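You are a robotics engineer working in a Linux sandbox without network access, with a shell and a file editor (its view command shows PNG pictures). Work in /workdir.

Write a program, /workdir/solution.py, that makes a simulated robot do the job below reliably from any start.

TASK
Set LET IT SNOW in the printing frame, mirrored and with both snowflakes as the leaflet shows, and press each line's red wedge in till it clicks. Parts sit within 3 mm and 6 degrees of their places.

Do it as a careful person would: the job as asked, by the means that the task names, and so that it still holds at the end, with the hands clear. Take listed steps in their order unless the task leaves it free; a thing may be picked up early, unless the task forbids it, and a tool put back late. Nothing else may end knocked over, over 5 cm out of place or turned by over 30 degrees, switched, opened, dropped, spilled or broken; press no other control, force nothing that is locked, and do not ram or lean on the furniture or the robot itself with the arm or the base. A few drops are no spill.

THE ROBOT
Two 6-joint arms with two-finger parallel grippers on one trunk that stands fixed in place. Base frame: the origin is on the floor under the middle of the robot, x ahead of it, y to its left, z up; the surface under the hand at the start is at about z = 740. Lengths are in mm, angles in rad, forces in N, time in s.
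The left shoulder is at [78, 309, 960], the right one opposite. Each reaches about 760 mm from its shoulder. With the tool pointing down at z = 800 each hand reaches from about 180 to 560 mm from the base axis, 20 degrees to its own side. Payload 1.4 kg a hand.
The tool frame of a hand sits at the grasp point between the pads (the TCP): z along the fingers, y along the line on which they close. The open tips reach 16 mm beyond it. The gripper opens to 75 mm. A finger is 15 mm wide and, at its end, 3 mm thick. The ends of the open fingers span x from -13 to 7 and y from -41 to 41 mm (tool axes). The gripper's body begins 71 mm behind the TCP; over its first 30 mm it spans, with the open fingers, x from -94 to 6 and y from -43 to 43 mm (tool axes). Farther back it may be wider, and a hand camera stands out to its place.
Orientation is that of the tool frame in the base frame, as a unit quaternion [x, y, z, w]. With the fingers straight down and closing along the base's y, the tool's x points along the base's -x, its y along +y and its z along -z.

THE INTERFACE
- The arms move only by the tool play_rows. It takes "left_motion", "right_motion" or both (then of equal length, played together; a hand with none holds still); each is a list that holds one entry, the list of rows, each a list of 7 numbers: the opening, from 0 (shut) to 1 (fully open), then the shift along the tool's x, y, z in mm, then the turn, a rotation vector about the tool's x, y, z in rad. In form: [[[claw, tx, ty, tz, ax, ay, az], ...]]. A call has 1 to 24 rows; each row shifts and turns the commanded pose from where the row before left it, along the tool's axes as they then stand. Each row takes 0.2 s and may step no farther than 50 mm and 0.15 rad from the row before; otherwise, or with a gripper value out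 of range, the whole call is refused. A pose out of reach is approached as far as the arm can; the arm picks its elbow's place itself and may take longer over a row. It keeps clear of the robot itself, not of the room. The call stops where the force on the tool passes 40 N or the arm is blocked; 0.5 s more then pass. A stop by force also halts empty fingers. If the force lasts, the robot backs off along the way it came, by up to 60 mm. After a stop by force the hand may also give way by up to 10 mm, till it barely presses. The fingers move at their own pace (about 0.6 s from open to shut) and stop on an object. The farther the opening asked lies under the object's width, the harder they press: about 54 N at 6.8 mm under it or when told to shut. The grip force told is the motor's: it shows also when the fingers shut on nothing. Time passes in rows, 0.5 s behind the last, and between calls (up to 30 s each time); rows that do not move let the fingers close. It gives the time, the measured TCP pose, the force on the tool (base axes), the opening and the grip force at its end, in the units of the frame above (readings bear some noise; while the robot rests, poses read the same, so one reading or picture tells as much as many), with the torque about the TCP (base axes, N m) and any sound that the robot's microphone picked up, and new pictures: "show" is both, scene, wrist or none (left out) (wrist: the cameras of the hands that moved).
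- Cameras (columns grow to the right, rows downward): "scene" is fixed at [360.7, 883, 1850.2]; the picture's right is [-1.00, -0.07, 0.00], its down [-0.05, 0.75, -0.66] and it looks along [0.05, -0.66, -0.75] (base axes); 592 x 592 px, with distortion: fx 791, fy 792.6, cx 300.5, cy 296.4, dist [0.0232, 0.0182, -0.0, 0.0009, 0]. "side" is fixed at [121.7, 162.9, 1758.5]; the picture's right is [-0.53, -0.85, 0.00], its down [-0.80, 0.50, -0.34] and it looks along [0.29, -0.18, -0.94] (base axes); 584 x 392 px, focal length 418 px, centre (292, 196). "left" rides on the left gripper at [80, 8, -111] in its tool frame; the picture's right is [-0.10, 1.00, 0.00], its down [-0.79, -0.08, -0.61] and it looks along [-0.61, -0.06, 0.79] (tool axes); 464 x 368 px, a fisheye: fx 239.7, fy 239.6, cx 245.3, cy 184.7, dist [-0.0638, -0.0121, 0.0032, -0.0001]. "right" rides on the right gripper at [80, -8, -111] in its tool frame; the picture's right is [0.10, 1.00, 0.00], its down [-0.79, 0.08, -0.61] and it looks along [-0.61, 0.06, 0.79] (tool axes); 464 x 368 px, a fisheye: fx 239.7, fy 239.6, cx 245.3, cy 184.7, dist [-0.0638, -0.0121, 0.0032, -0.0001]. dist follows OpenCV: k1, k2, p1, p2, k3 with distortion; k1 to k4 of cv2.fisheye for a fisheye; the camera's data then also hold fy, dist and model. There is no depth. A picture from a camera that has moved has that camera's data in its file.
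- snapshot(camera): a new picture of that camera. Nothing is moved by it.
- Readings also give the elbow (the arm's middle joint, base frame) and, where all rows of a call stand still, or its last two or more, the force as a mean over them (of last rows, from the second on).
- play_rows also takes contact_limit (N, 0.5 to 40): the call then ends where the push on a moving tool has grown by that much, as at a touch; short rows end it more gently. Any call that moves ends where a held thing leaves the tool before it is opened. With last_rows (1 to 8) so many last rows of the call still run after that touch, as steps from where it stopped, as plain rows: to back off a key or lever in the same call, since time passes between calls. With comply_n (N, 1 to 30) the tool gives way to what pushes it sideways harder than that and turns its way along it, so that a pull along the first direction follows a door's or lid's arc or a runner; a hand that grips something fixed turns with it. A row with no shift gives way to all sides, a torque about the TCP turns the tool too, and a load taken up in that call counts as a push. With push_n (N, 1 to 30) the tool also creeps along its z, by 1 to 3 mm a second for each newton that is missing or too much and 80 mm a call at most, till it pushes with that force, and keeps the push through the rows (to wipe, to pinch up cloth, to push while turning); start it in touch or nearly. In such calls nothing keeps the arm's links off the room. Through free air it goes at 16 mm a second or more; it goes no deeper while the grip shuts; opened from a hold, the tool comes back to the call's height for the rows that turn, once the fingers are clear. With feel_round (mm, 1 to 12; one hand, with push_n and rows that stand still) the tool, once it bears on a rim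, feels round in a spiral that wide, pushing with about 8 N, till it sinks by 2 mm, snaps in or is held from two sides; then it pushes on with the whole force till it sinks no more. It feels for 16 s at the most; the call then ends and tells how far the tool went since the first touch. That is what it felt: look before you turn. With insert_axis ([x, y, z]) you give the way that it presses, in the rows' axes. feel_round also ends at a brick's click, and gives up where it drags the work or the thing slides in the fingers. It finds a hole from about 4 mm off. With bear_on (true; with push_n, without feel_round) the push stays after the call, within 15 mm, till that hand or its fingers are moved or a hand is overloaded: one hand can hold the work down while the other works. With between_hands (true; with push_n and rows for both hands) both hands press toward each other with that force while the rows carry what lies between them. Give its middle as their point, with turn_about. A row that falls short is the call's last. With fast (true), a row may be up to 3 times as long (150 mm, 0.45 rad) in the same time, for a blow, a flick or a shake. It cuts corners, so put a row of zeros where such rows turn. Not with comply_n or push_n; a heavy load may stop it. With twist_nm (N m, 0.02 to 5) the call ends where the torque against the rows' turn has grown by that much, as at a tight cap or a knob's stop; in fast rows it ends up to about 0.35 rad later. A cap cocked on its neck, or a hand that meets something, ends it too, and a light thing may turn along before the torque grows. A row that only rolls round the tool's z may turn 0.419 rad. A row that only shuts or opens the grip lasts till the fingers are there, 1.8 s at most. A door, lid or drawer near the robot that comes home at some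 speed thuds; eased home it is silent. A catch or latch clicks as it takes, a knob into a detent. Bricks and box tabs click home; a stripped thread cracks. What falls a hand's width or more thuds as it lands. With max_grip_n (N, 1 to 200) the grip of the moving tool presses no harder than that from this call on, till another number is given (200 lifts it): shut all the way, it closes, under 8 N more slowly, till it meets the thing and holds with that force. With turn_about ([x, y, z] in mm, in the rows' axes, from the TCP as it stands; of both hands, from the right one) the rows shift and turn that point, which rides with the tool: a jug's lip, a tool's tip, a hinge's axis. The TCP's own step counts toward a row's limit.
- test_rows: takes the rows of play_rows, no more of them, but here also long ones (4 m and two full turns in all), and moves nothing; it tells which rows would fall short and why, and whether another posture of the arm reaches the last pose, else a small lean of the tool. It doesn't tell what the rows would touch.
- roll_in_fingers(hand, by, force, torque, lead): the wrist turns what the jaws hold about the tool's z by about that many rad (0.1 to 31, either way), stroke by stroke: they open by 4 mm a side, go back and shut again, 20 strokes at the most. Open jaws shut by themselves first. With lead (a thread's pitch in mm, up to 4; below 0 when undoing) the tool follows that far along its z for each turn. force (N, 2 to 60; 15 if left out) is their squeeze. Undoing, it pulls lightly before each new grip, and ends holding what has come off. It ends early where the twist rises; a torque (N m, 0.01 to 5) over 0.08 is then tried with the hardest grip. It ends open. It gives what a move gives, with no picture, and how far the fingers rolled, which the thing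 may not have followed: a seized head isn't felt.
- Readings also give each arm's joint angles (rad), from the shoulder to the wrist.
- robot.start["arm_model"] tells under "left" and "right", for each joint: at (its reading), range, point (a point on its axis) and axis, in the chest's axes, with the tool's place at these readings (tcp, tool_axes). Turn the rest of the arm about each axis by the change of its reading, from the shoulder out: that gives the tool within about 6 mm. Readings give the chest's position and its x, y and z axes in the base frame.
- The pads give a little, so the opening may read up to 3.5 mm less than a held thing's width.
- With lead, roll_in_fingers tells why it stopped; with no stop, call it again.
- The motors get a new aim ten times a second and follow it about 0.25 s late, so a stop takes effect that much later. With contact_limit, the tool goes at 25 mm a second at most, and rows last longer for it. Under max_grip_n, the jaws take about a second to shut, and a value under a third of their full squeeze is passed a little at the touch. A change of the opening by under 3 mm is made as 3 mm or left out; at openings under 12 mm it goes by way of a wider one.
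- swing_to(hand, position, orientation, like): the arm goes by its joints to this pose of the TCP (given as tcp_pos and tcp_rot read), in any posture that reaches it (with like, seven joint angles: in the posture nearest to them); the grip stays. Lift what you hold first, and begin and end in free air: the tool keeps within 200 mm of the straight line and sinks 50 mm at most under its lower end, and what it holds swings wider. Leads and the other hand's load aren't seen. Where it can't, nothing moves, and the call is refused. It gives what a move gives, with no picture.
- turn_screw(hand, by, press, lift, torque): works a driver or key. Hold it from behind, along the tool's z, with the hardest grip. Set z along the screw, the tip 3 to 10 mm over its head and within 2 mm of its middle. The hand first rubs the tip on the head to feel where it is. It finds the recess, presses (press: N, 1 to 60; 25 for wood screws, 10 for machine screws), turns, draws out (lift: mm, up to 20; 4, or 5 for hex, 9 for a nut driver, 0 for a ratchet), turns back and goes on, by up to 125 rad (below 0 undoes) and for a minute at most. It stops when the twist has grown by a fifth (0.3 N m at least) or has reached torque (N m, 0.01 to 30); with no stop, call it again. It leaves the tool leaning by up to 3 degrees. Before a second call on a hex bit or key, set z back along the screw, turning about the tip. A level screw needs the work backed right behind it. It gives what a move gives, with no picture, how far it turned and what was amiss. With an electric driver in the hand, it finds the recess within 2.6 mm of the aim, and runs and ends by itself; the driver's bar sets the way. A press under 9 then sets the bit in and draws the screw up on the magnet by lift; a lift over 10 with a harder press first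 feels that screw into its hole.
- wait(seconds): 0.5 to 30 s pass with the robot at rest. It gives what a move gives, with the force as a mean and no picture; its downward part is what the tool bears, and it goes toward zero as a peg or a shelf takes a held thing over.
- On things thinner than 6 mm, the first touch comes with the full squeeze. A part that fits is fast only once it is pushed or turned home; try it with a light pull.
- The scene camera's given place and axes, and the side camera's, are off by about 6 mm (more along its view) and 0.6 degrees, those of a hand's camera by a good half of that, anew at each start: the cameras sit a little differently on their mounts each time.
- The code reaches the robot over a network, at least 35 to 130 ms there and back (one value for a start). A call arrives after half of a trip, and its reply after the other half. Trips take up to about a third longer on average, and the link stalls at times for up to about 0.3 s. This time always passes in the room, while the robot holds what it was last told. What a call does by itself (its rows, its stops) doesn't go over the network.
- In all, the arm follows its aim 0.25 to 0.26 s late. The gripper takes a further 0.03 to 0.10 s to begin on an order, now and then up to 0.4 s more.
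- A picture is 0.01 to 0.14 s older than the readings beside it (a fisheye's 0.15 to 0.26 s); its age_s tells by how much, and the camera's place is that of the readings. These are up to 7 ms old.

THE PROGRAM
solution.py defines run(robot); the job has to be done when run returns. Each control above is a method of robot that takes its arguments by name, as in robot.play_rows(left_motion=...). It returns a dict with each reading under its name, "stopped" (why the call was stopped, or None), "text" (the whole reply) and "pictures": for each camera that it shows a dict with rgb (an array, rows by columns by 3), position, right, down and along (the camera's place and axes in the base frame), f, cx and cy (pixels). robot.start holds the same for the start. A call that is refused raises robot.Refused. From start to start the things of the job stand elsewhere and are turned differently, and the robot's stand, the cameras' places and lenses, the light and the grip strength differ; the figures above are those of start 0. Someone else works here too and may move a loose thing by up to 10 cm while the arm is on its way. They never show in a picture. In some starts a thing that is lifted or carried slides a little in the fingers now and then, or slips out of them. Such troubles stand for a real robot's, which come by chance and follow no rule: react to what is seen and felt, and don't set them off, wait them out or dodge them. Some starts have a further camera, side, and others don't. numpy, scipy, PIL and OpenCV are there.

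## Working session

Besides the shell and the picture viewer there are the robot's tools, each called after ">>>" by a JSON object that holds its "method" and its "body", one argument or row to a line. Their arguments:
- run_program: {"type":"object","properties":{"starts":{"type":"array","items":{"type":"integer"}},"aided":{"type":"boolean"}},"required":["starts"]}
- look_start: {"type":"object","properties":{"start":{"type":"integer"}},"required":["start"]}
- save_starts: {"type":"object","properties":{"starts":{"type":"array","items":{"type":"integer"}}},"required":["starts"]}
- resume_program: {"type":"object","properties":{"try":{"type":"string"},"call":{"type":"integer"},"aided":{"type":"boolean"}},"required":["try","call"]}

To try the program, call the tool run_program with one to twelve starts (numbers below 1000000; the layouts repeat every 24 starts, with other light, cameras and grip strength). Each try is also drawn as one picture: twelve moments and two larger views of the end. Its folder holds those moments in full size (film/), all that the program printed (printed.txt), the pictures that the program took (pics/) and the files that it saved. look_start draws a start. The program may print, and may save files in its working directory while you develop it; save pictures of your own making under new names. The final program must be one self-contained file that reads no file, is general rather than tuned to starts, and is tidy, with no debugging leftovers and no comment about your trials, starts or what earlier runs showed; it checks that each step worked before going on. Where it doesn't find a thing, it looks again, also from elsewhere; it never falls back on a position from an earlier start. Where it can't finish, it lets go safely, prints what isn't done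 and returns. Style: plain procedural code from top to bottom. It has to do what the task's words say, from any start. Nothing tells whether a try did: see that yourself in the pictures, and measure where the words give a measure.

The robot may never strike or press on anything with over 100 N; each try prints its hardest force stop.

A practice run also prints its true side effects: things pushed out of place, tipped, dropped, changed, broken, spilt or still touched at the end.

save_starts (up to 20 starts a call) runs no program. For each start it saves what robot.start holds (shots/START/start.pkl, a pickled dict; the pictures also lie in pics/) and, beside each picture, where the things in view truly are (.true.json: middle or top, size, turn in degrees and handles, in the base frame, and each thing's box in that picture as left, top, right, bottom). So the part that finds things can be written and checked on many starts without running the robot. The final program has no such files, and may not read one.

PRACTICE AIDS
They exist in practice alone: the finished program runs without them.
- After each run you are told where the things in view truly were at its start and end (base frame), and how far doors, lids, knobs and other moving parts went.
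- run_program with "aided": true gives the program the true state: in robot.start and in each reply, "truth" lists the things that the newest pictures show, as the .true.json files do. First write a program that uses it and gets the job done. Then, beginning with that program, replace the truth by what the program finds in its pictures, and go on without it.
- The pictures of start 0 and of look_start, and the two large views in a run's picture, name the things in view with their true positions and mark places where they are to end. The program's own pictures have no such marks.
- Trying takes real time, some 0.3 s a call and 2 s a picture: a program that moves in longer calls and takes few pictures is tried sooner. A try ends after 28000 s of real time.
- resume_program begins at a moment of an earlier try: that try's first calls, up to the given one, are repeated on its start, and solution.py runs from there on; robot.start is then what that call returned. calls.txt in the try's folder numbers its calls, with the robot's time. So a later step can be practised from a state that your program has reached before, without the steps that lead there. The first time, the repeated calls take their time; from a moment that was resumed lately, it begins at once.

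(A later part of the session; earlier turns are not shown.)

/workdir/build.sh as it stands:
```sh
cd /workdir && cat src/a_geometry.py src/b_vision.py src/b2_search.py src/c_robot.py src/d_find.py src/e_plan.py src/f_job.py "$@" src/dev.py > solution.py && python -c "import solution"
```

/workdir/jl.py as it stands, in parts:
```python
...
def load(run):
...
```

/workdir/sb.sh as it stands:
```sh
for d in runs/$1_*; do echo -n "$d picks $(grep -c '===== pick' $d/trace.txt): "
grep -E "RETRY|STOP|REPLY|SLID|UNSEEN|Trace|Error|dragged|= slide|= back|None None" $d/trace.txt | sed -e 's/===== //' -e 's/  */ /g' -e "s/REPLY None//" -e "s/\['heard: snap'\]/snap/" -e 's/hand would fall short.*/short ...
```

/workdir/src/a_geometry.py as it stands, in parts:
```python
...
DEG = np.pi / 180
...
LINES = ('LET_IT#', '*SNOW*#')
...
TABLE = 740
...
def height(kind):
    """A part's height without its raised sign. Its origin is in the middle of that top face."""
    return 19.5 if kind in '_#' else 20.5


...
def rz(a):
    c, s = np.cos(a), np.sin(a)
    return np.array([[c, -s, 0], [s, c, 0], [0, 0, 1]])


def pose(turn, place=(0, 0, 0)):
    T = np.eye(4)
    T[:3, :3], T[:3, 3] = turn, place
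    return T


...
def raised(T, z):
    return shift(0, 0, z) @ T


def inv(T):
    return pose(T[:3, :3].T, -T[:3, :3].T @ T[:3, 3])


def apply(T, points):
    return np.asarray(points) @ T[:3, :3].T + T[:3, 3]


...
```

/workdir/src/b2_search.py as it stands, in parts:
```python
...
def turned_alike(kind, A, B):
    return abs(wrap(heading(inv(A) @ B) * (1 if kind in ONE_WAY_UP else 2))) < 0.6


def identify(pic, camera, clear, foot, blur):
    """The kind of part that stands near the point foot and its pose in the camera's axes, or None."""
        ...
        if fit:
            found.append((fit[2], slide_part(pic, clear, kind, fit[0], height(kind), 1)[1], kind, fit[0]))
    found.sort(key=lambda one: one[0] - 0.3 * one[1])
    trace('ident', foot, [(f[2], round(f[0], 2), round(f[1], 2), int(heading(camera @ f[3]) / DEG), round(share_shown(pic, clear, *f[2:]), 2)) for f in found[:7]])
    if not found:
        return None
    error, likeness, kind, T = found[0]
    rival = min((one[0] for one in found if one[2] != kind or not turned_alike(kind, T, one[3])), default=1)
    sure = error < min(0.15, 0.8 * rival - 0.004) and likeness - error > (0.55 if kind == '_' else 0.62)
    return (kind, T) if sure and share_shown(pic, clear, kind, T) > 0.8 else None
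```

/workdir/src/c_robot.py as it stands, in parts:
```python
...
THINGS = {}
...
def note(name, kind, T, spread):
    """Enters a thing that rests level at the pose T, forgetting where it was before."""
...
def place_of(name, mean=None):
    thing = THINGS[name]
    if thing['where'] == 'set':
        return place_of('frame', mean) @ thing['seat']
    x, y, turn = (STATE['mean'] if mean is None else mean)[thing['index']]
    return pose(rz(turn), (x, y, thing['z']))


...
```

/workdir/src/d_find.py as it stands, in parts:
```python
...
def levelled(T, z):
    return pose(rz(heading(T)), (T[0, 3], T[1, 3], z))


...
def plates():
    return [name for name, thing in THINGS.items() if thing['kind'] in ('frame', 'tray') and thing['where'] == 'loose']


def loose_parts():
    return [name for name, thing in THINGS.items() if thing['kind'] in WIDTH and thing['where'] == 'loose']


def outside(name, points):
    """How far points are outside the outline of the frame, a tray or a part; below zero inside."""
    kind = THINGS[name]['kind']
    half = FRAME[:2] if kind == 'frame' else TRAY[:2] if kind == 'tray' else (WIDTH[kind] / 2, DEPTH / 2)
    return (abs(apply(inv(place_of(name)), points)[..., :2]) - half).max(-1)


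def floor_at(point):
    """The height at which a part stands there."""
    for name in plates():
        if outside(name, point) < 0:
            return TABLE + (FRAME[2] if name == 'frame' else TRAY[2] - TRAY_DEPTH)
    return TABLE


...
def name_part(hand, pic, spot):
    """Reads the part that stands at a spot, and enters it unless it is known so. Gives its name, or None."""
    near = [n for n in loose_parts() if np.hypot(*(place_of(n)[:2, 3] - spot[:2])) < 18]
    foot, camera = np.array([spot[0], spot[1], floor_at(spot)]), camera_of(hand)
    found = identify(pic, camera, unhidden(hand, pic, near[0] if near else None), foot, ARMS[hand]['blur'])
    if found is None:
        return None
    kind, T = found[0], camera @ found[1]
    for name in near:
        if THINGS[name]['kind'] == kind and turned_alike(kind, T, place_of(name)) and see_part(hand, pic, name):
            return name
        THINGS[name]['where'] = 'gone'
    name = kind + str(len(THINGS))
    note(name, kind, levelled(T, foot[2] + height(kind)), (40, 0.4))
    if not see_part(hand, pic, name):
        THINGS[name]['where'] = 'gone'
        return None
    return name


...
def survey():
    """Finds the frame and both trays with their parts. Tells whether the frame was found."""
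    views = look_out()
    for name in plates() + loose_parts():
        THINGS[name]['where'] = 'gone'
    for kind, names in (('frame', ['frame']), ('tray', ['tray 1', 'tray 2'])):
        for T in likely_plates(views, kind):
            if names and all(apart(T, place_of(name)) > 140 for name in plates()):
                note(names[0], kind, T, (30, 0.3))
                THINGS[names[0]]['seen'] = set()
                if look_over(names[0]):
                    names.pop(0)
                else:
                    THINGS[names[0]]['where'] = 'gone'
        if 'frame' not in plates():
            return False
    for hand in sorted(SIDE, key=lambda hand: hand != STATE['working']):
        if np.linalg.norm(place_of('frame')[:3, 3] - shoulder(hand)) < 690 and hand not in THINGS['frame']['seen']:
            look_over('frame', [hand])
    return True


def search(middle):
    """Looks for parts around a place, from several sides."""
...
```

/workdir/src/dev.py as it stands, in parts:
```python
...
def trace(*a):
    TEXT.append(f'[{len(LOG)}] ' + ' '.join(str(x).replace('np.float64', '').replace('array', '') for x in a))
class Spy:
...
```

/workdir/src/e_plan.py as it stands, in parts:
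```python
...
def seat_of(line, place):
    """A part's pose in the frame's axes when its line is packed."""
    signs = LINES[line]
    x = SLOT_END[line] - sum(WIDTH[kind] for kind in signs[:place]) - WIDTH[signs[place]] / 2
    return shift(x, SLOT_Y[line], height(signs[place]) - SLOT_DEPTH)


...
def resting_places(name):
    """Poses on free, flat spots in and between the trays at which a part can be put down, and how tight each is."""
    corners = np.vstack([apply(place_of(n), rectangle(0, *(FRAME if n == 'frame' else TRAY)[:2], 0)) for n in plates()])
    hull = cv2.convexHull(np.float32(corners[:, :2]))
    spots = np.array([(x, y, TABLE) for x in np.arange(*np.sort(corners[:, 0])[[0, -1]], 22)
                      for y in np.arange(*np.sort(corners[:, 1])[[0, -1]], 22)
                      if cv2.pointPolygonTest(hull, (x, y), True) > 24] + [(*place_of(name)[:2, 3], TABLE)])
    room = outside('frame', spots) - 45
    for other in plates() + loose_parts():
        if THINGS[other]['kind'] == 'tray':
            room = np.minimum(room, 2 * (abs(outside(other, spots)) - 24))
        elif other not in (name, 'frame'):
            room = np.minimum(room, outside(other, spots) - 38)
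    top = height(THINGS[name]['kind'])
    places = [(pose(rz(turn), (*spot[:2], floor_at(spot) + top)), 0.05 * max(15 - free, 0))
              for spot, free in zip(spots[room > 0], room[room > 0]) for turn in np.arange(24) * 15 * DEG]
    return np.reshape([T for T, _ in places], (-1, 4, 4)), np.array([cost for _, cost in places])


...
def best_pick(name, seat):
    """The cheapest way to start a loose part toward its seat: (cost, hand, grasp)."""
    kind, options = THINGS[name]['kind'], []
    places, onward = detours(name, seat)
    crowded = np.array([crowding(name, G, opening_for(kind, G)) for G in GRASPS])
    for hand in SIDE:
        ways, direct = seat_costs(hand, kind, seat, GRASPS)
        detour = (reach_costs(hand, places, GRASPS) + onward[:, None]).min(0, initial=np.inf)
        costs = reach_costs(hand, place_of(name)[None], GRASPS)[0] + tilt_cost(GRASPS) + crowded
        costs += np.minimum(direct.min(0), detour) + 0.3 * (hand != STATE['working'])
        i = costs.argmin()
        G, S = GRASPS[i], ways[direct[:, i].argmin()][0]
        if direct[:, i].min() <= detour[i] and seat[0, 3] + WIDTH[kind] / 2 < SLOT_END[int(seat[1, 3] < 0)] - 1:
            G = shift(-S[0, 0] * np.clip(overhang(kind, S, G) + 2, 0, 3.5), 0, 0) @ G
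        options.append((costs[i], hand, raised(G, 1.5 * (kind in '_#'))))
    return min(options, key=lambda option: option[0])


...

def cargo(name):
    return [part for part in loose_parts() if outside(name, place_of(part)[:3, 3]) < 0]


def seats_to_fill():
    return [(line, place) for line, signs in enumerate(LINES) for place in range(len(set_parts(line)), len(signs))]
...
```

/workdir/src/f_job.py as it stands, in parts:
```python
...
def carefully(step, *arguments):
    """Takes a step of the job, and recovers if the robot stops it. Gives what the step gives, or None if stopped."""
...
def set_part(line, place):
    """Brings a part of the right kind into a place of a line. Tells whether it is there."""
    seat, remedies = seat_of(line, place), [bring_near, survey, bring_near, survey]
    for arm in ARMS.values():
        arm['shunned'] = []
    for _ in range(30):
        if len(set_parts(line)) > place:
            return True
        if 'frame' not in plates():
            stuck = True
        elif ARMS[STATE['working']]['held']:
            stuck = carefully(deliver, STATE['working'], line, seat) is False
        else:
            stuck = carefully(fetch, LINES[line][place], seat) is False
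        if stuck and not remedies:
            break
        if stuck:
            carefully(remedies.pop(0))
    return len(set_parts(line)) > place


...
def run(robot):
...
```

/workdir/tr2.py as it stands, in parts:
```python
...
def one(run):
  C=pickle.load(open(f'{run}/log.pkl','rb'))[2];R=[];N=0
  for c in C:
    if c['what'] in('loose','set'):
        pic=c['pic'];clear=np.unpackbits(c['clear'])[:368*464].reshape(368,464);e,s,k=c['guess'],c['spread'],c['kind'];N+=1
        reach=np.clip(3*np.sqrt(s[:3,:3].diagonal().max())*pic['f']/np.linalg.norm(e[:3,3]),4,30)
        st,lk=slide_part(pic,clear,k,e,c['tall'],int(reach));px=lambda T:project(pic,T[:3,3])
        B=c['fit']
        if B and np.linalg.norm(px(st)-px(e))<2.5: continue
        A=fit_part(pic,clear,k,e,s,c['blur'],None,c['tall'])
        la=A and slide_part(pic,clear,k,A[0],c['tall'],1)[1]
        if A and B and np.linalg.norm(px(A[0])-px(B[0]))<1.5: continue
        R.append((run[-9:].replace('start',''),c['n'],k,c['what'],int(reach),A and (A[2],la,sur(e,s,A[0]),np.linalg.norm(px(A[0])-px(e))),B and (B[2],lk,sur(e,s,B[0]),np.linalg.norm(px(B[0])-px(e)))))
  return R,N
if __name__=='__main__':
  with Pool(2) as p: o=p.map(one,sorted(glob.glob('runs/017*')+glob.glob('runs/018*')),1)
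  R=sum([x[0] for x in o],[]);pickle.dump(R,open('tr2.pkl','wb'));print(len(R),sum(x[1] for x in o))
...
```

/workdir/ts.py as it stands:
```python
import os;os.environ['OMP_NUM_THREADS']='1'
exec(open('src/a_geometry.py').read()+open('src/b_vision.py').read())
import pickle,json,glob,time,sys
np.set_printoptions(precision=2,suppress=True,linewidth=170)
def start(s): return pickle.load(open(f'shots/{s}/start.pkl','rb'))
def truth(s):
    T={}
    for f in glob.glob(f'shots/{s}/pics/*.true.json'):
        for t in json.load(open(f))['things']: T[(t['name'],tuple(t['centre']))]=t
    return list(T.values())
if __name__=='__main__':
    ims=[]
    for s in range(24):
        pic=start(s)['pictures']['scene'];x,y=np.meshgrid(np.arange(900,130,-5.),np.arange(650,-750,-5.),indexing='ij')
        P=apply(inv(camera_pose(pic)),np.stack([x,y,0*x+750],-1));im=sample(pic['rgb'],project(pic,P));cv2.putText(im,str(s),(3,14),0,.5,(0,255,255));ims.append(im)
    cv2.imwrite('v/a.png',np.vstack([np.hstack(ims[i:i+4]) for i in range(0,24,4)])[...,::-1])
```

```bash
cd /workdir && python - <<'E'
def sub(f,a,b):
    s=open(f).read();assert s.count(a)==1,(f,a,s.count(a));open(f,'w').write(s.replace(a,b))
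f='src/d_find.py'
sub(f,'''    for name in plates() + loose_parts():
        THINGS[name]['where'] = 'gone'
''','''    for name in plates() + [part for plate in plates() for part in cargo(plate)]:
        THINGS[name]['where'] = 'gone'
''')
sub(f,'''    note(name, kind, levelled(T, foot[2] + height(kind)), (40, 0.4))
''','''    note(name, kind, levelled(T, foot[2] + height(kind)), (40, 0.4))
    THINGS[name]['stray'] = foot[2] == TABLE
''')
cargo='''def cargo(name):
    return [part for part in loose_parts() if outside(name, place_of(part)[:3, 3]) < 0]


'''
sub('src/e_plan.py',cargo,'')
sub(f,'def floor_at',cargo+'def floor_at')
open(f,'a').write('''

def comb(kind):
    """Searches for a missing kind of part: where such parts were last, and then all around the frame and the trays."""
    spots = [place_of(name)[:3, 3] for name in THINGS if (THINGS[name]['kind'], THINGS[name]['where']) == (kind, 'gone')]
    spots = spots[::-1][:2] + [apply(place_of(name), (x, y, 0)) for name in plates() for x in (-110, 110) for y in (-110, 110)]
    for spot in spots:
        if all(THINGS[name]['kind'] != kind for name in loose_parts()):
            search(spot)
''')
f='src/e_plan.py'
sub(f,'''    top = height(THINGS[name]['kind'])
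    places = [(pose(rz(turn), (*spot[:2], floor_at(spot) + top)), 0.05 * max(15 - free, 0))
              for spot, free in zip(spots[room > 0], room[room > 0]) for turn in np.arange(24) * 15 * DEG]
    return np.reshape([T for T, _ in places], (-1, 4, 4)), np.array([cost for _, cost in places])
''','''    kind, places, costs = THINGS[name]['kind'], [], []
    for spot, free in zip(spots[room > 0], room[room > 0]):
        floor = floor_at(spot)
        places += [pose(rz(turn), (*spot[:2], floor + height(kind))) for turn in np.arange(24) * 15 * DEG]
        # The plain space is hard to see on the table's wood.
        costs += [0.05 * max(15 - free, 0) + 2 * (kind == '_' and floor == TABLE)] * 24
    return np.reshape(places, (-1, 4, 4)), np.array(costs)
''')
sub(f,"        options.append((costs[i], hand, raised(G,","        options.append((costs[i] + 3 * THINGS[name]['stray'], hand, raised(G,")
f='src/f_job.py'
sub(f,'''    seat, remedies = seat_of(line, place), [bring_near, survey, bring_near, survey]
''','''    kind, seat = LINES[line][place], seat_of(line, place)
    remedies = [(bring_near,), (survey,), (comb, kind)] * 2
''')
sub(f,"for _ in range(30):","for _ in range(50):")
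sub(f,"carefully(fetch, LINES[line][place], seat)","carefully(fetch, kind, seat)")
sub(f,"carefully(remedies.pop(0))","carefully(*remedies.pop(0))")
E
bash build.sh; cat > ti4.py <<'E'
from ts import *
from multiprocessing import Pool
exec(open('src/b2_search.py').read())
TR=[]
def trace(*a): TR.append(a)
def one(run):
    st,L,C=pickle.load(open(f'{run}/log.pkl','rb'));res=[];rng=np.random.default_rng(1)
    C=[c for c in C if c['what']=='loose' and c['fit'] and c['fit'][2]<.15 and np.linalg.norm(c['fit'][0][:3,3])>165]
    for c in C[::3]:
        T=c['fit'][0];clear=np.unpackbits(c['clear'])[:368*464].reshape(368,464);TR.clear()
        cam=pose(rz(rng.uniform(0,6)))@inv(c['guess']);foot=apply(cam@T,(0,0,0))*[1,1,0]-[0,0,height(c['kind'])]
        f=identify(c['pic'],cam,clear,foot+np.r_[rng.normal(0,3,2),0],c['blur'])
        ok=f and f[0]==c['kind'] and turned_alike(f[0],f[1],T)
        res.append((run[-9:],c['n'],c['kind'],'none' if f is None else 'ok' if ok else 'WRONG',TR[0][2][:3] if TR else []))
    return res
if __name__=='__main__':
    with Pool(2) as p: R=sum(p.map(one,sorted(glob.glob('runs/018*')),1),[])
    print({k:sum(r[3]==k for r in R) for k in('ok','none','WRONG')})
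    for r in R:
        if r[3]!='ok': print(str(r).replace('np.float64','')[:170])
E
time python ti4.py
```

```text
{'ok': 315, 'none': 8, 'WRONG': 1}
('8_start37', 35, 'I', 'none', [('I', 0.06, 0.65, 108, (0.95)), ('T', 0.08, 0.64, 100, (0.95)), ('S', 0.1, 0.65, 110, (0.95))])
('8_start37', 39, '*', 'none', [('*', 0.06, 0.67, 95, (1.0)), ('*', 0.06, 0.67, 94, (1.0))])
('8_start37', 76, 'I', 'none', [('I', 0.11, 0.72, 65, (1.0)), ('E', 0.12, 0.69, -114, (1.0)), ('T', 0.14, 0.69, -118, (1.0))])
('8_start41', 29, '*', 'none', [('*', 0.07, 0.67, 146, (1.0)), ('*', 0.07, 0.67, 146, (1.0))])
('8_start42', 44, '*', 'none', [('*', 0.03, 0.63, 30, (1.0)), ('*', 0.03, 0.63, 30, (1.0)), ('*', 0.16, 0.56, 121, (1.0))])
('8_start43', 198, 'L', 'WRONG', [('T', 0.03, 0.8, -114, (1.0)), ('T', 0.03, 0.8, -114, (1.0)), ('L', 0.11, 0.68, 65, (1.0))])
('8_start44', 189, '_', 'none', [('_', 0.02, 0.55, 28, (1.0))])
('8_start44', 268, '*', 'none', [('*', 0.05, 0.66, 145, (1.0)), ('*', 0.06, 0.66, 145, (1.0)), ('A', 0.15, 0.6, -125, (1.0))])
('8_start53', 41, 'H', 'none', [('H', 0.04, 0.83, 39, (0.78)), ('H', 0.04, 0.83, 40, (0.78)), ('N', 0.13, 0.8, 39, (0.78))])
real	4m1.933s
user	7m45.891s
sys	0m1.925s
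```

```bash
cd /workdir && sed -i "s/(0.55 if kind == '_' else 0.62)/(0.55 if kind in '_*' else 0.62)/" src/b2_search.py && bash build.sh
```

```text
(no output)
```

>>> {"method": "run_program", "body": {
  "starts": [44,61,49,51,52,54,55,57,58,59,60,62]
}}

```text
start 44: the program ran to its end; ended at 1036 s after 568 calls; force stops 0; side effects: none; picture: runs/019_start44/film.png
truly, at the start (base frame, mm): printing frame middle [472.0, -23.0, 748.0], turned -145.0 degrees; letter l block middle [452.0, -219.0, 756.0], turned -69.0 degrees; letter e block middle [409.0, 234.0, 756.0], turned 119.0 degrees; letter t block middle [439.0, -347.0, 756.0], turned -66.0 degrees; blank space block middle [382.0, 153.0, 754.0], turned -57.0 degrees; letter i block middle [435.0, 315.0, 756.0], turned 34.0 degrees; letter t block middle [416.0, -296.0, 756.0], turned -64.0 degrees; snowflake block middle [437.0, 186.0, 756.0], turned -61.0 degrees; letter s block middle [533.0, -244.0, 756.0], turned 111.0 degrees; letter n block middle [380.0, 282.0, 756.0], turned -62.0 degrees; letter o block middle [393.0, -244.0, 756.0], turned -68.0 degrees; letter w block middle [464.0, 267.0, 756.0], turned 31.0 degrees; snowflake block middle [475.0, -270.0, 756.0], turned -64.0 degrees; locking wedge middle [556.0, -295.0, 754.0], turned -66.0 degrees; locking wedge middle [354.0, 202.0, 754.0], turned -59.0 degrees; shallow type tray middle [475.0, -270.0, 744.0], turned -66.0 degrees
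truly, at the end (base frame, mm): printing frame middle [472.0, -23.0, 748.0], turned -145.0 degrees; letter l block middle [447.0, -70.0, 758.0], turned -145.0 degrees; letter e block middle [461.0, -61.0, 758.0], turned -145.0 degrees; letter t block middle [510.0, -26.0, 758.0], turned -145.0 degrees; blank space block middle [487.0, -42.0, 756.0], turned -145.0 degrees; letter i block middle [498.0, -35.0, 758.0], turned 35.0 degrees; letter t block middle [475.0, -51.0, 758.0], turned -145.0 degrees; snowflake block middle [495.0, 21.0, 758.0], turned -145.0 degrees; letter s block middle [425.0, -27.0, 758.0], turned -145.0 degrees; letter n block middle [440.0, -17.0, 758.0], turned -145.0 degrees; letter o block middle [456.0, -6.0, 758.0], turned 35.0 degrees; letter w block middle [475.0, 8.0, 758.0], turned -145.0 degrees; snowflake block middle [409.0, -38.0, 758.0], turned 35.0 degrees; locking wedge middle [525.0, -16.0, 756.0], turned 35.0 degrees; locking wedge middle [511.0, 33.0, 756.0], turned -145.0 degrees; gate post middle [435.0, 485.0, 772.0], turned -90.0 degrees
calls 568 cpu 145 {'snapshot': 210, 'play_rows': 684, 'test_rows': 39}

start 61: the program ran to its end; ended at 1783 s after 895 calls; force stops 0; side effects: none; picture: runs/019_start61/film.png
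truly, at the start (base frame, mm): printing frame middle [403.0, -232.0, 748.0], turned -172.0 degrees; letter l block middle [320.0, -433.0, 756.0], turned -146.0 degrees; letter e block middle [680.0, -158.0, 756.0], turned 58.0 degrees; letter t block middle [191.0, -448.0, 756.0], turned -143.0 degrees; blank space block middle [597.0, -173.0, 754.0], turned -119.0 degrees; letter i block middle [764.0, -142.0, 756.0], turned -28.0 degrees; letter t block middle [236.0, -415.0, 756.0], turned -141.0 degrees; snowflake block middle [652.0, -206.0, 756.0], turned -122.0 degrees; letter s block middle [313.0, -518.0, 756.0], turned 34.0 degrees; letter n block middle [709.0, -110.0, 756.0], turned -124.0 degrees; letter o block middle [281.0, -381.0, 756.0], turned -145.0 degrees; letter w block middle [735.0, -190.0, 756.0], turned -30.0 degrees; snowflake block middle [274.0, -466.0, 756.0], turned -141.0 degrees; locking wedge middle [267.0, -551.0, 754.0], turned -144.0 degrees; locking wedge middle [625.0, -125.0, 754.0], turned -121.0 degrees; letter h block middle [358.0, -484.0, 756.0], turned -144.0 degrees
truly, at the end (base frame, mm): printing frame middle [403.0, -232.0, 748.0], turned -172.0 degrees; letter l block middle [359.0, -262.0, 758.0], turned -172.0 degrees; letter e block middle [376.0, -260.0, 758.0], turned -172.0 degrees; letter t block middle [191.0, -448.0, 756.0], turned -143.0 degrees; blank space block middle [409.0, -256.0, 756.0], turned -172.0 degrees; letter i block middle [422.0, -254.0, 758.0], turned 8.0 degrees; letter t block middle [393.0, -258.0, 758.0], turned -172.0 degrees; snowflake block middle [681.0, -215.0, 756.0], turned -121.0 degrees; letter s block middle [313.0, -518.0, 756.0], turned 34.0 degrees; letter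 n block middle [712.0, -114.0, 756.0], turned -125.0 degrees; letter o block middle [281.0, -381.0, 756.0], turned -145.0 degrees; letter w block middle [735.0, -195.0, 756.0], turned -31.0 degrees; snowflake block middle [274.0, -466.0, 756.0], turned -141.0 degrees; locking wedge middle [267.0, -551.0, 754.0], turned -144.0 degrees; locking wedge middle [627.0, -128.0, 754.0], turned -122.0 degrees; shallow type tray middle [274.0, -466.0, 744.0], turned -144.0 degrees
Not done: line 1 from place 6 on, and line 2.
calls 895 cpu 699 {'snapshot': 300, 'play_rows': 606, 'test_rows': 254}

start 49: the program ran to its end; ended at 1011 s after 546 calls; force stops 0; side effects: none; picture: runs/019_start49/film.png
truly, at the start (base frame, mm): printing frame middle [485.0, -47.0, 748.0], turned -4.0 degrees; letter l block middle [586.0, -268.0, 756.0], turned -108.0 degrees; letter e block middle [570.0, 145.0, 756.0], turned 92.0 degrees; letter t block middle [495.0, -360.0, 756.0], turned -105.0 degrees; blank space block middle [509.0, 85.0, 754.0], turned -84.0 degrees; letter i block middle [631.0, 205.0, 756.0], turned 6.0 degrees; letter t block middle [509.0, -306.0, 756.0], turned -103.0 degrees; snowflake block middle [573.0, 89.0, 756.0], turned -88.0 degrees; letter s block middle [633.0, -339.0, 756.0], turned 72.0 degrees; letter n block middle [567.0, 201.0, 756.0], turned -89.0 degrees; letter o block middle [524.0, -252.0, 756.0], turned -106.0 degrees; letter w block middle [634.0, 149.0, 756.0], turned 4.0 degrees; snowflake block middle [571.0, -322.0, 756.0], turned -103.0 degrees; locking wedge middle [618.0, -393.0, 754.0], turned -105.0 degrees; locking wedge middle [506.0, 141.0, 754.0], turned -87.0 degrees; snowman hat middle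 [455.0, 555.0, 746.0], turned -90.0 degrees
truly, at the end (base frame, mm): printing frame middle [485.0, -47.0, 748.0], turned -4.0 degrees; letter l block middle [533.0, -26.0, 758.0], turned -4.0 degrees; letter e block middle [517.0, -25.0, 758.0], turned -4.0 degrees; letter t block middle [499.0, -24.0, 758.0], turned -4.0 degrees; blank space block middle [484.0, -22.0, 756.0], turned -4.0 degrees; letter i block middle [471.0, -22.0, 758.0], turned -4.0 degrees; letter t block middle [456.0, -21.0, 758.0], turned -4.0 degrees; snowflake block middle [438.0, -68.0, 758.0], turned 176.0 degrees; letter s block middle [524.0, -73.0, 758.0], turned -4.0 degrees; letter n block middle [506.0, -72.0, 758.0], turned -4.0 degrees; letter o block middle [486.0, -71.0, 758.0], turned 176.0 degrees; letter w block middle [462.0, -69.0, 758.0], turned -4.0 degrees; snowflake block middle [543.0, -74.0, 758.0], turned 176.0 degrees; locking wedge middle [419.0, -66.0, 756.0], turned 176.0 degrees; locking wedge middle [438.0, -20.0, 756.0], turned -4.0 degrees; shallow type tray middle [571.0, -322.0, 744.0], turned -105.0 degrees
calls 546 cpu 155 {'test_rows': 43, 'play_rows': 621, 'snapshot': 219}

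start 51: the program ran to its end; ended at 765 s after 438 calls; force stops 0; side effects: none; picture: runs/019_start51/film.png
truly, at the start (base frame, mm): printing frame middle [436.0, -10.0, 748.0], turned -17.0 degrees; letter l block middle [423.0, -246.0, 756.0], turned -94.0 degrees; letter e block middle [374.0, 217.0, 756.0], turned 83.0 degrees; letter t block middle [357.0, -357.0, 756.0], turned -91.0 degrees; blank space block middle [304.0, 168.0, 754.0], turned -93.0 degrees; letter i block middle [443.0, 267.0, 756.0], turned -3.0 degrees; letter t block middle [358.0, -301.0, 756.0], turned -89.0 degrees; snowflake block middle [368.0, 161.0, 756.0], turned -97.0 degrees; letter s block middle [486.0, -304.0, 756.0], turned 86.0 degrees; letter n block middle [379.0, 273.0, 756.0], turned -98.0 degrees; letter o block middle [359.0, -245.0, 756.0], turned -92.0 degrees; letter w block middle [437.0, 211.0, 756.0], turned -5.0 degrees; snowflake block middle [422.0, -302.0, 756.0], turned -88.0 degrees; locking wedge middle [485.0, -360.0, 754.0], turned -91.0 degrees; locking wedge middle [310.0, 223.0, 754.0], turned -96.0 degrees; gate post middle [385.0, 485.0, 772.0], turned -90.0 degrees
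truly, at the end (base frame, mm): printing frame middle [436.0, -10.0, 748.0], turned -17.0 degrees; letter l block middle [488.0, 0.0, 758.0], turned -17.0 degrees; letter e block middle [472.0, 4.0, 758.0], turned -17.0 degrees; letter t block middle [414.0, 21.0, 758.0], turned -17.0 degrees; blank space block middle [441.0, 14.0, 756.0], turned -17.0 degrees; letter i block middle [429.0, 17.0, 758.0], turned -17.0 degrees; letter t block middle [456.0, 9.0, 758.0], turned -17.0 degrees; snowflake block middle [387.0, -20.0, 758.0], turned -17.0 degrees; letter s block middle [468.0, -44.0, 758.0], turned 163.0 degrees; letter n block middle [451.0, -39.0, 758.0], turned 163.0 degrees; letter o block middle [432.0, -34.0, 758.0], turned 163.0 degrees; letter w block middle [410.0, -27.0, 758.0], turned -17.0 degrees; snowflake block middle [487.0, -50.0, 758.0], turned 163.0 degrees; locking wedge middle [397.0, 27.0, 756.0], turned -17.0 degrees; locking wedge middle [368.0, -15.0, 756.0], turned -16.0 degrees; shallow type tray middle [422.0, -302.0, 744.0], turned -91.0 degrees
calls 438 cpu 107 {'test_rows': 30, 'play_rows': 491, 'snapshot': 173}

start 52: the program ran to its end; ended at 964 s after 549 calls; force stops 0; side effects: none; picture: runs/019_start52/film.png
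truly, at the start (base frame, mm): printing frame middle [498.0, -335.0, 748.0], turned 33.0 degrees; letter l block middle [328.0, -457.0, 756.0], turned -126.0 degrees; letter e block middle [698.0, -143.0, 756.0], turned 30.0 degrees; letter t block middle [213.0, -516.0, 756.0], turned -123.0 degrees; blank space block middle [616.0, -117.0, 754.0], turned -146.0 degrees; letter i block middle [779.0, -168.0, 756.0], turned -55.0 degrees; letter t block middle [243.0, -469.0, 756.0], turned -121.0 degrees; snowflake block middle [650.0, -172.0, 756.0], turned -150.0 degrees; letter s block middle [351.0, -539.0, 756.0], turned 54.0 degrees; letter n block middle [745.0, -113.0, 756.0], turned -151.0 degrees; letter o block middle [274.0, -422.0, 756.0], turned -124.0 degrees; letter w block middle [731.0, -197.0, 756.0], turned -58.0 degrees; snowflake block middle [297.0, -504.0, 756.0], turned -121.0 degrees; locking wedge middle [320.0, -586.0, 754.0], turned -123.0 degrees; locking wedge middle [664.0, -88.0, 754.0], turned -148.0 degrees; letter h block middle [381.0, -492.0, 756.0], turned -123.0 degrees
truly, at the end (base frame, mm): printing frame middle [498.0, -335.0, 748.0], turned 33.0 degrees; letter l block middle [525.0, -289.0, 758.0], turned 33.0 degrees; letter e block middle [511.0, -298.0, 758.0], turned 33.0 degrees; letter t block middle [460.0, -332.0, 758.0], turned 33.0 degrees; blank space block middle [483.0, -316.0, 756.0], turned -147.0 degrees; letter i block middle [473.0, -323.0, 758.0], turned -147.0 degrees; letter t block middle [496.0, -308.0, 758.0], turned 33.0 degrees; snowflake block middle [562.0, -323.0, 758.0], turned -147.0 degrees; letter s block middle [545.0, -333.0, 758.0], turned 33.0 degrees; letter n block middle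 [530.0, -343.0, 758.0], turned -147.0 degrees; letter o block middle [514.0, -354.0, 758.0], turned -147.0 degrees; letter w block middle [494.0, -366.0, 758.0], turned 33.0 degrees; snowflake block middle [473.0, -379.0, 758.0], turned -147.0 degrees; locking wedge middle [445.0, -341.0, 756.0], turned 33.0 degrees; locking wedge middle [457.0, -390.0, 756.0], turned -146.0 degrees; letter h block middle [381.0, -492.0, 756.0], turned -123.0 degrees
calls 549 cpu 170 {'snapshot': 233, 'test_rows': 58, 'play_rows': 621}

start 54: the program ran to its end; ended at 978 s after 575 calls; force stops 0; side effects: none; picture: runs/019_start54/film.png
truly, at the start (base frame, mm): printing frame middle [393.0, -16.0, 748.0], turned -169.0 degrees; letter l block middle [469.0, -190.0, 756.0], turned -103.0 degrees; letter e block middle [448.0, 275.0, 756.0], turned 91.0 degrees; letter t block middle [387.0, -289.0, 756.0], turned -99.0 degrees; blank space block middle [387.0, 216.0, 754.0], turned -85.0 degrees; letter i block middle [509.0, 334.0, 756.0], turned 6.0 degrees; letter t block middle [396.0, -234.0, 756.0], turned -97.0 degrees; snowflake block middle [451.0, 219.0, 756.0], turned -89.0 degrees; letter s block middle [523.0, -256.0, 756.0], turned 77.0 degrees; letter n block middle [445.0, 331.0, 756.0], turned -90.0 degrees; letter o block middle [406.0, -179.0, 756.0], turned -101.0 degrees; letter w block middle [512.0, 278.0, 756.0], turned 4.0 degrees; snowflake block middle [459.0, -245.0, 756.0], turned -97.0 degrees; locking wedge middle [513.0, -311.0, 754.0], turned -100.0 degrees; locking wedge middle [384.0, 271.0, 754.0], turned -87.0 degrees; gate post middle [435.0, 535.0, 772.0], turned -90.0 degrees
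truly, at the end (base frame, mm): printing frame middle [393.0, -16.0, 748.0], turned -169.0 degrees; letter l block middle [352.0, -49.0, 758.0], turned -169.0 degrees; letter e block middle [368.0, -45.0, 758.0], turned -169.0 degrees; letter t block middle [427.0, -35.0, 758.0], turned -169.0 degrees; blank space block middle [400.0, -39.0, 756.0], turned -169.0 degrees; letter i block middle [412.0, -37.0, 758.0], turned 11.0 degrees; letter t block middle [385.0, -42.0, 758.0], turned -169.0 degrees; snowflake block middle [433.0, 15.0, 758.0], turned -169.0 degrees; letter s block middle [349.0, 0.0, 758.0], turned 11.0 degrees; letter n block middle [367.0, 3.0, 758.0], turned -169.0 degrees; letter o block middle [386.0, 7.0, 758.0], turned -169.0 degrees; letter w block middle [409.0, 11.0, 758.0], turned -169.0 degrees; snowflake block middle [329.0, -4.0, 758.0], turned -169.0 degrees; locking wedge middle [445.0, -31.0, 756.0], turned -169.0 degrees; locking wedge middle [452.0, 19.0, 756.0], turned -169.0 degrees; gate post middle [435.0, 535.0, 772.0], turned -90.0 degrees
calls 575 cpu 151 {'test_rows': 44, 'snapshot': 227, 'play_rows': 648}

start 55: the program ran to its end; ended at 799 s after 460 calls; force stops 0; side effects: none; picture: runs/019_start55/film.png
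truly, at the start (base frame, mm): printing frame middle [430.0, 50.0, 748.0], turned -176.0 degrees; letter l block middle [439.0, -101.0, 756.0], turned -109.0 degrees; letter e block middle [443.0, 328.0, 756.0], turned 120.0 degrees; letter t block middle [346.0, -190.0, 756.0], turned -106.0 degrees; blank space block middle [418.0, 247.0, 754.0], turned -56.0 degrees; letter i block middle [469.0, 409.0, 756.0], turned 34.0 degrees; letter t block middle [362.0, -137.0, 756.0], turned -104.0 degrees; snowflake block middle [472.0, 280.0, 756.0], turned -60.0 degrees; letter s block middle [485.0, -173.0, 756.0], turned 71.0 degrees; letter n block middle [414.0, 375.0, 756.0], turned -61.0 degrees; letter o block middle [378.0, -83.0, 756.0], turned -108.0 degrees; letter w block middle [498.0, 361.0, 756.0], turned 32.0 degrees; snowflake block middle [423.0, -155.0, 756.0], turned -104.0 degrees; locking wedge middle [469.0, -227.0, 754.0], turned -106.0 degrees; locking wedge middle [389.0, 294.0, 754.0], turned -59.0 degrees; shallow type tray middle [423.0, -155.0, 744.0], turned -106.0 degrees
truly, at the end (base frame, mm): printing frame middle [430.0, 50.0, 748.0], turned -176.0 degrees; letter l block middle [385.0, 22.0, 758.0], turned -176.0 degrees; letter e block middle [402.0, 24.0, 758.0], turned -176.0 degrees; letter t block middle [462.0, 28.0, 758.0], turned -176.0 degrees; blank space block middle [434.0, 26.0, 756.0], turned 4.0 degrees; letter i block middle [447.0, 27.0, 758.0], turned 4.0 degrees; letter t block middle [419.0, 25.0, 758.0], turned -176.0 degrees; snowflake block middle [368.0, 69.0, 758.0], turned 4.0 degrees; letter s block middle [388.0, 70.0, 758.0], turned 4.0 degrees; letter n block middle [406.0, 72.0, 758.0],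 turned 4.0 degrees; letter o block middle [426.0, 74.0, 758.0], turned 4.0 degrees; letter w block middle [448.0, 75.0, 758.0], turned -176.0 degrees; snowflake block middle [472.0, 77.0, 758.0], turned -176.0 degrees; locking wedge middle [492.0, 79.0, 756.0], turned -176.0 degrees; locking wedge middle [480.0, 29.0, 756.0], turned 5.0 degrees; shallow type tray middle [443.0, 328.0, 744.0], turned -59.0 degrees
calls 460 cpu 115 {'test_rows': 30, 'snapshot': 182, 'play_rows': 524}

start 57: the program ran to its end; ended at 1008 s after 551 calls; force stops 0; side effects: none; picture: runs/019_start57/film.png
truly, at the start (base frame, mm): printing frame middle [396.0, 77.0, 748.0], turned 104.0 degrees; letter l block middle [533.0, -136.0, 756.0], turned -96.0 degrees; letter e block middle [501.0, 331.0, 756.0], turned 92.0 degrees; letter t block middle [463.0, -245.0, 756.0], turned -93.0 degrees; blank space block middle [441.0, 271.0, 754.0], turned -84.0 degrees; letter i block middle [561.0, 391.0, 756.0], turned 7.0 degrees; letter t block middle [466.0, -189.0, 756.0], turned -91.0 degrees; snowflake block middle [505.0, 275.0, 756.0], turned -88.0 degrees; letter s block middle [594.0, -196.0, 756.0], turned 84.0 degrees; letter n block middle [497.0, 387.0, 756.0], turned -89.0 degrees; letter o block middle [469.0, -133.0, 756.0], turned -95.0 degrees; letter w block middle [565.0, 335.0, 756.0], turned 4.0 degrees; snowflake block middle [530.0, -192.0, 756.0], turned -91.0 degrees; locking wedge middle [590.0, -252.0, 754.0], turned -93.0 degrees; locking wedge middle [437.0, 327.0, 754.0], turned -86.0 degrees; shallow type tray middle [530.0, -192.0, 744.0], turned -93.0 degrees
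truly, at the end (base frame, mm): printing frame middle [396.0, 77.0, 748.0], turned 104.0 degrees; letter l block middle [361.0, 117.0, 758.0], turned 104.0 degrees; letter e block middle [365.0, 101.0, 758.0], turned 104.0 degrees; letter t block middle [370.0, 84.0, 758.0], turned 104.0 degrees; blank space block middle [374.0, 69.0, 756.0], turned 104.0 degrees; letter i block middle [377.0, 57.0, 758.0], turned -76.0 degrees; letter t block middle [380.0, 42.0, 758.0], turned 104.0 degrees; snowflake block middle [405.0, 142.0, 758.0], turned 104.0 degrees; letter s block middle [410.0, 123.0, 758.0], turned -76.0 degrees; letter n block middle [414.0, 105.0, 758.0], turned 104.0 degrees; letter o block middle [419.0, 86.0, 758.0], turned -76.0 degrees; letter w block middle [424.0, 63.0, 758.0], turned 104.0 degrees; snowflake block middle [431.0, 40.0, 758.0], turned -76.0 degrees; locking wedge middle [435.0, 21.0, 756.0], turned 104.0 degrees; locking wedge middle [385.0, 25.0, 756.0], turned 104.0 degrees; shallow type tray middle [501.0, 331.0, 744.0], turned -86.0 degrees
calls 551 cpu 134 {'play_rows': 644, 'test_rows': 32, 'snapshot': 207}

start 58: the program ran to its end; ended at 1052 s after 555 calls; force stops 0; side effects: none; picture: runs/019_start58/film.png
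truly, at the start (base frame, mm): printing frame middle [520.0, 28.0, 748.0], turned 37.0 degrees; letter l block middle [486.0, -200.0, 756.0], turned -79.0 degrees; letter e block middle [523.0, 266.0, 756.0], turned 82.0 degrees; letter t block middle [450.0, -324.0, 756.0], turned -76.0 degrees; blank space block middle [454.0, 217.0, 754.0], turned -94.0 degrees; letter i block middle [593.0, 315.0, 756.0], turned -3.0 degrees; letter t block middle [437.0, -269.0, 756.0], turned -74.0 degrees; snowflake block middle [517.0, 210.0, 756.0], turned -98.0 degrees; letter s block middle [561.0, -239.0, 756.0], turned 101.0 degrees; letter n block middle [529.0, 321.0, 756.0], turned -99.0 degrees; letter o block middle [424.0, -215.0, 756.0], turned -78.0 degrees; letter w block middle [587.0, 259.0, 756.0], turned -5.0 degrees; snowflake block middle [499.0, -254.0, 756.0], turned -74.0 degrees; locking wedge middle [574.0, -294.0, 754.0], turned -76.0 degrees; locking wedge middle [460.0, 272.0, 754.0], turned -96.0 degrees; gate post middle [485.0, 535.0, 772.0], turned -90.0 degrees
truly, at the end (base frame, mm): printing frame middle [520.0, 28.0, 748.0], turned 37.0 degrees; letter l block middle [544.0, 76.0, 758.0], turned 37.0 degrees; letter e block middle [530.0, 66.0, 758.0], turned 37.0 degrees; letter t block middle [481.0, 28.0, 758.0], turned 37.0 degrees; blank space block middle [504.0, 46.0, 756.0], turned 37.0 degrees; letter i block middle [494.0, 38.0, 758.0], turned 37.0 degrees; letter t block middle [516.0, 55.0, 758.0], turned 37.0 degrees; snowflake block middle [499.0, -18.0, 758.0], turned -143.0 degrees; letter s block middle [567.0, 34.0, 758.0], turned -143.0 degrees; letter n block middle [552.0, 23.0, 758.0], turned 37.0 degrees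; letter o block middle [537.0, 11.0, 758.0], turned -143.0 degrees; letter w block middle [519.0, -3.0, 758.0], turned 37.0 degrees; snowflake block middle [583.0, 46.0, 758.0], turned 37.0 degrees; locking wedge middle [483.0, -30.0, 756.0], turned 38.0 degrees; locking wedge middle [468.0, 19.0, 756.0], turned 38.0 degrees; gate post middle [485.0, 535.0, 772.0], turned -90.0 degrees
calls 555 cpu 201 {'snapshot': 207, 'test_rows': 60, 'play_rows': 625}

start 59: the program ran to its end; ended at 989 s after 572 calls; force stops 0; side effects: none; picture: runs/019_start59/film.png
truly, at the start (base frame, mm): printing frame middle [384.0, -220.0, 748.0], turned 105.0 degrees; letter l block middle [332.0, -407.0, 756.0], turned -146.0 degrees; letter e block middle [620.0, -88.0, 756.0], turned 27.0 degrees; letter t block middle [204.0, -422.0, 756.0], turned -143.0 degrees; blank space block middle [540.0, -59.0, 754.0], turned -149.0 degrees; letter i block middle [700.0, -116.0, 756.0], turned -58.0 degrees; letter t block middle [249.0, -389.0, 756.0], turned -141.0 degrees; snowflake block middle [571.0, -115.0, 756.0], turned -153.0 degrees; letter s block middle [325.0, -492.0, 756.0], turned 34.0 degrees; letter n block middle [669.0, -61.0, 756.0], turned -154.0 degrees; letter o block middle [294.0, -355.0, 756.0], turned -145.0 degrees; letter w block middle [651.0, -144.0, 756.0], turned -60.0 degrees; snowflake block middle [287.0, -440.0, 756.0], turned -141.0 degrees; locking wedge middle [280.0, -525.0, 754.0], turned -143.0 degrees; locking wedge middle [589.0, -32.0, 754.0], turned -151.0 degrees; shallow type tray middle [287.0, -440.0, 744.0], turned -143.0 degrees
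truly, at the end (base frame, mm): printing frame middle [384.0, -220.0, 748.0], turned 105.0 degrees; letter l block middle [348.0, -180.0, 758.0], turned 105.0 degrees; letter e block middle [353.0, -196.0, 758.0], turned 105.0 degrees; letter t block middle [369.0, -255.0, 758.0], turned 104.0 degrees; blank space block middle [361.0, -228.0, 756.0], turned 105.0 degrees; letter i block middle [365.0, -240.0, 758.0], turned -76.0 degrees; letter t block middle [357.0, -213.0, 758.0], turned 105.0 degrees; snowflake block middle [418.0, -256.0, 758.0], turned 105.0 degrees; letter s block middle [397.0, -174.0, 758.0], turned -75.0 degrees; letter n block middle [402.0, -192.0, 758.0], turned -75.0 degrees; letter o block middle [407.0, -211.0, 758.0], turned 105.0 degrees; letter w block middle [412.0, -233.0, 758.0], turned 105.0 degrees; snowflake block middle [392.0, -155.0, 758.0], turned 105.0 degrees; locking wedge middle [373.0, -272.0, 756.0], turned 104.0 degrees; locking wedge middle [424.0, -276.0, 756.0], turned 105.0 degrees; shallow type tray middle [287.0, -440.0, 744.0], turned -143.0 degrees
calls 572 cpu 152 {'snapshot': 223, 'play_rows': 645, 'test_rows': 51}

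start 60: the program ran to its end; ended at 1011 s after 559 calls; force stops 0; side effects: none; picture: runs/019_start60/film.png
truly, at the start (base frame, mm): printing frame middle [506.0, 14.0, 748.0], turned 105.0 degrees; letter l block middle [467.0, -185.0, 756.0], turned -106.0 degrees; letter e block middle [461.0, 273.0, 756.0], turned 78.0 degrees; letter t block middle [380.0, -280.0, 756.0], turned -102.0 degrees; blank space block middle [388.0, 230.0, 754.0], turned -98.0 degrees; letter i block middle [535.0, 317.0, 756.0], turned -8.0 degrees; letter t block middle [392.0, -225.0, 756.0], turned -100.0 degrees; snowflake block middle [451.0, 218.0, 756.0], turned -102.0 degrees; letter s block middle [517.0, -254.0, 756.0], turned 74.0 degrees; letter n block middle [472.0, 328.0, 756.0], turned -103.0 degrees; letter o block middle [405.0, -171.0, 756.0], turned -104.0 degrees; letter w block middle [524.0, 262.0, 756.0], turned -10.0 degrees; snowflake block middle [455.0, -240.0, 756.0], turned -100.0 degrees; locking wedge middle [505.0, -308.0, 754.0], turned -103.0 degrees; locking wedge middle [399.0, 285.0, 754.0], turned -101.0 degrees; shallow type tray middle [455.0, -240.0, 744.0], turned -103.0 degrees
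truly, at the end (base frame, mm): printing frame middle [506.0, 14.0, 748.0], turned 105.0 degrees; letter l block middle [471.0, 54.0, 758.0], turned 105.0 degrees; letter e block middle [475.0, 38.0, 758.0], turned 105.0 degrees; letter t block middle [491.0, -21.0, 758.0], turned 105.0 degrees; blank space block middle [484.0, 6.0, 756.0], turned 105.0 degrees; letter i block middle [487.0, -6.0, 758.0], turned -75.0 degrees; letter t block middle [480.0, 21.0, 758.0], turned 105.0 degrees; snowflake block middle [514.0, 79.0, 758.0], turned 105.0 degrees; letter s block middle [519.0, 60.0, 758.0], turned 105.0 degrees; letter n block middle [524.0, 42.0, 758.0], turned 105.0 degrees; letter o block middle [529.0, 24.0, 758.0], turned 105.0 degrees; letter w block middle [535.0, 1.0, 758.0], turned 105.0 degrees; snowflake block middle [541.0, -22.0, 758.0], turned 105.0 degrees; locking wedge middle [495.0, -38.0, 756.0], turned -75.0 degrees; locking wedge middle [546.0, -41.0, 756.0], turned 104.0 degrees; shallow type tray middle [461.0, 273.0, 744.0], turned -101.0 degrees
calls 559 cpu 123 {'snapshot': 212, 'play_rows': 699, 'test_rows': 31}

start 62: the program ran to its end; ended at 907 s after 489 calls; force stops 0; side effects: none; picture: runs/019_start62/film.png
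truly, at the start (base frame, mm): printing frame middle [464.0, 62.0, 748.0], turned 57.0 degrees; letter l block middle [402.0, -132.0, 756.0], turned -101.0 degrees; letter e block middle [442.0, 302.0, 756.0], turned 85.0 degrees; letter t block middle [323.0, -234.0, 756.0], turned -98.0 degrees; blank space block middle [374.0, 250.0, 754.0], turned -91.0 degrees; letter i block middle [509.0, 354.0, 756.0], turned 0.0 degrees; letter t block middle [331.0, -179.0, 756.0], turned -96.0 degrees; snowflake block middle [438.0, 246.0, 756.0], turned -95.0 degrees; letter s block middle [458.0, -196.0, 756.0], turned 79.0 degrees; letter n block middle [445.0, 358.0, 756.0], turned -96.0 degrees; letter o block middle [339.0, -123.0, 756.0], turned -99.0 degrees; letter w block middle [506.0, 298.0, 756.0], turned -3.0 degrees; snowflake block middle [394.0, -188.0, 756.0], turned -95.0 degrees; locking wedge middle [450.0, -252.0, 754.0], turned -98.0 degrees; locking wedge middle [378.0, 306.0, 754.0], turned -93.0 degrees; shallow type tray middle [394.0, -188.0, 744.0], turned -98.0 degrees
truly, at the end (base frame, mm): printing frame middle [464.0, 62.0, 748.0], turned 57.0 degrees; letter l block middle [469.0, 115.0, 758.0], turned 57.0 degrees; letter e block middle [460.0, 101.0, 758.0], turned 57.0 degrees; letter t block middle [427.0, 49.0, 758.0], turned 57.0 degrees; blank space block middle [442.0, 73.0, 756.0], turned 57.0 degrees; letter i block middle [436.0, 62.0, 758.0], turned -123.0 degrees; letter t block middle [451.0, 86.0, 758.0], turned 57.0 degrees; snowflake block middle [517.0, 100.0, 758.0], turned 57.0 degrees; letter s block middle [506.0, 83.0, 758.0], turned 57.0 degrees; letter n block middle [496.0, 68.0, 758.0], turned 58.0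 degrees; letter o block middle [486.0, 51.0, 758.0], turned 57.0 degrees; letter w block middle [473.0, 32.0, 758.0], turned 57.0 degrees; snowflake block middle [460.0, 12.0, 758.0], turned -123.0 degrees; locking wedge middle [450.0, -5.0, 756.0], turned -123.0 degrees; locking wedge middle [418.0, 34.0, 756.0], turned 58.0 degrees; shallow type tray middle [442.0, 302.0, 744.0], turned -93.0 degrees
calls 489 cpu 132 {'snapshot': 203, 'play_rows': 611, 'test_rows': 37}
```

```bash
cd /workdir && bash sb.sh 019 12 | cut -c1-420; grep -E "=====|hardship|slide cost|STOP|dragged" runs/019_start61/trace.txt | cut -c1-70 | awk 'NR<=22 || /hardship|slide|dragg|None|STOP/' | tr '\n' ';' | cut -c1-3500
```

```text
runs/019_start44 picks 21: [379]  snap;[562]  snap;
runs/019_start49 picks 20: [296]  snap;[541]  snap;
runs/019_start51 picks 14: [242]  snap;[433]  snap;
runs/019_start52 picks 16: [63] slide tray 1 right [-94.07 152.15 0. 0. 0. 0. ] [1.32];[75] dragged 2.8 [ 0.1 -0.1 0.1] [ 0.67 -2.37 0.38 -0.41 -0.33 -0.09];[293]  snap;[501]  snap;[505] back tray 1 [156.94 -78.44 0. ];[535] dragged 2.8 [-3.5 -1.1 -1.4] [-2.45 0.33 0.09 0.29 0.4 0. ];[547] back tray 1 [4.15 2.74 0. ];
runs/019_start54 picks 18: [68] SLID 2.4;[275]  snap;[450] RETRY;[463] RETRY;[476] RETRY;[489] RETRY;[502] RETRY;[569]  snap;
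runs/019_start55 picks 15: [245]  snap;[454]  snap;
runs/019_start57 picks 18: [265]  snap;[366] SLID 2.7;[545]  snap;
runs/019_start58 picks 19: [287]  snap;[550]  snap;
runs/019_start59 picks 17: [72] slide tray 1 right [-79.6 21.53 0. 0. 0. 0. ] [1.69];[84] dragged 3.2 [-0.8 0.3 -0.9] [ 3.5 -0.08 1.32 -0.25 -0.93 0.01];[254]  ["right short;[306]  snap;[523]  snap;[527] back tray 1 [82.66 19.71 0.01];[558] dragged 3.2 [ 0. -0.1 -0.5] [-1.74 3.84 0.36 -0.02 0.14 0.26];[570] back tray 1 [10.44 -1.03 0. ];
runs/019_start60 picks 19: [264]  snap;[553]  snap;
runs/019_start61 picks 57: [73] slide tray 1 right [-65.36 30.46 0. 0. 0. -45. ] [2.47];[84] dragged 3.1 [-2.4 -2.2 -0.3] [ 2.28 1.51 0.53 -0.22 -0.06 1. ];[269]  ["right short;[270]  ["right short;[271]  ["right short;[272]  ["right short;[273]  ["right short;[290]  ["right short;[291]  ["right short;[313]  ["right short;[384]  ["right short;[414]  ["right short;
runs/019_start62 picks 17: [279]  snap;[374] SLID 2.1;[484]  snap;
[56] hardship frame 0.0;[56] hardship tray 1 104.9;[73] slide cost tray 1 5.8;[73] ===== slide tray 1 right [-65.36  30.46   0.     0.     0.   -45.;[84] dragged 3.1 [-2.4 -2.2 -0.3] [ 2.28  1.51  0.53 -0.22 -0.06  1.  ;[96] hardship frame 0.0;[96] hardship tray 1 2.6;[96] hardship tray 2 0.1;[96] ===== pick L L16 right 0.0;[122] ===== pick E E5 right 4.7;[144] ===== pick E E5 right 0.0;[170] ===== pick T T12 right 0.5;[196] ===== pick _ _3 right 1.5;[223] ===== pick I I10 right 6.7;[241] ===== pick I I10 right 0.2;[268] ===== pick T T15 right 3.4;[269] ===== pick T T15 right 3.4;[270] ===== pick T T15 right 3.6;[271] ===== pick T T15 right 4.1;[272] ===== pick T T15 right 4.4;[273] ===== pick T T15 right 5.1;[294] ===== pick T T20 right 6.2;[870] slide cost tray 1 1.4;[881] dragged 3.1 [-1.1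 -0.7 -0.1] [-2.82 -6.03  1.64 -0.23 -0.22 -0.9;
```

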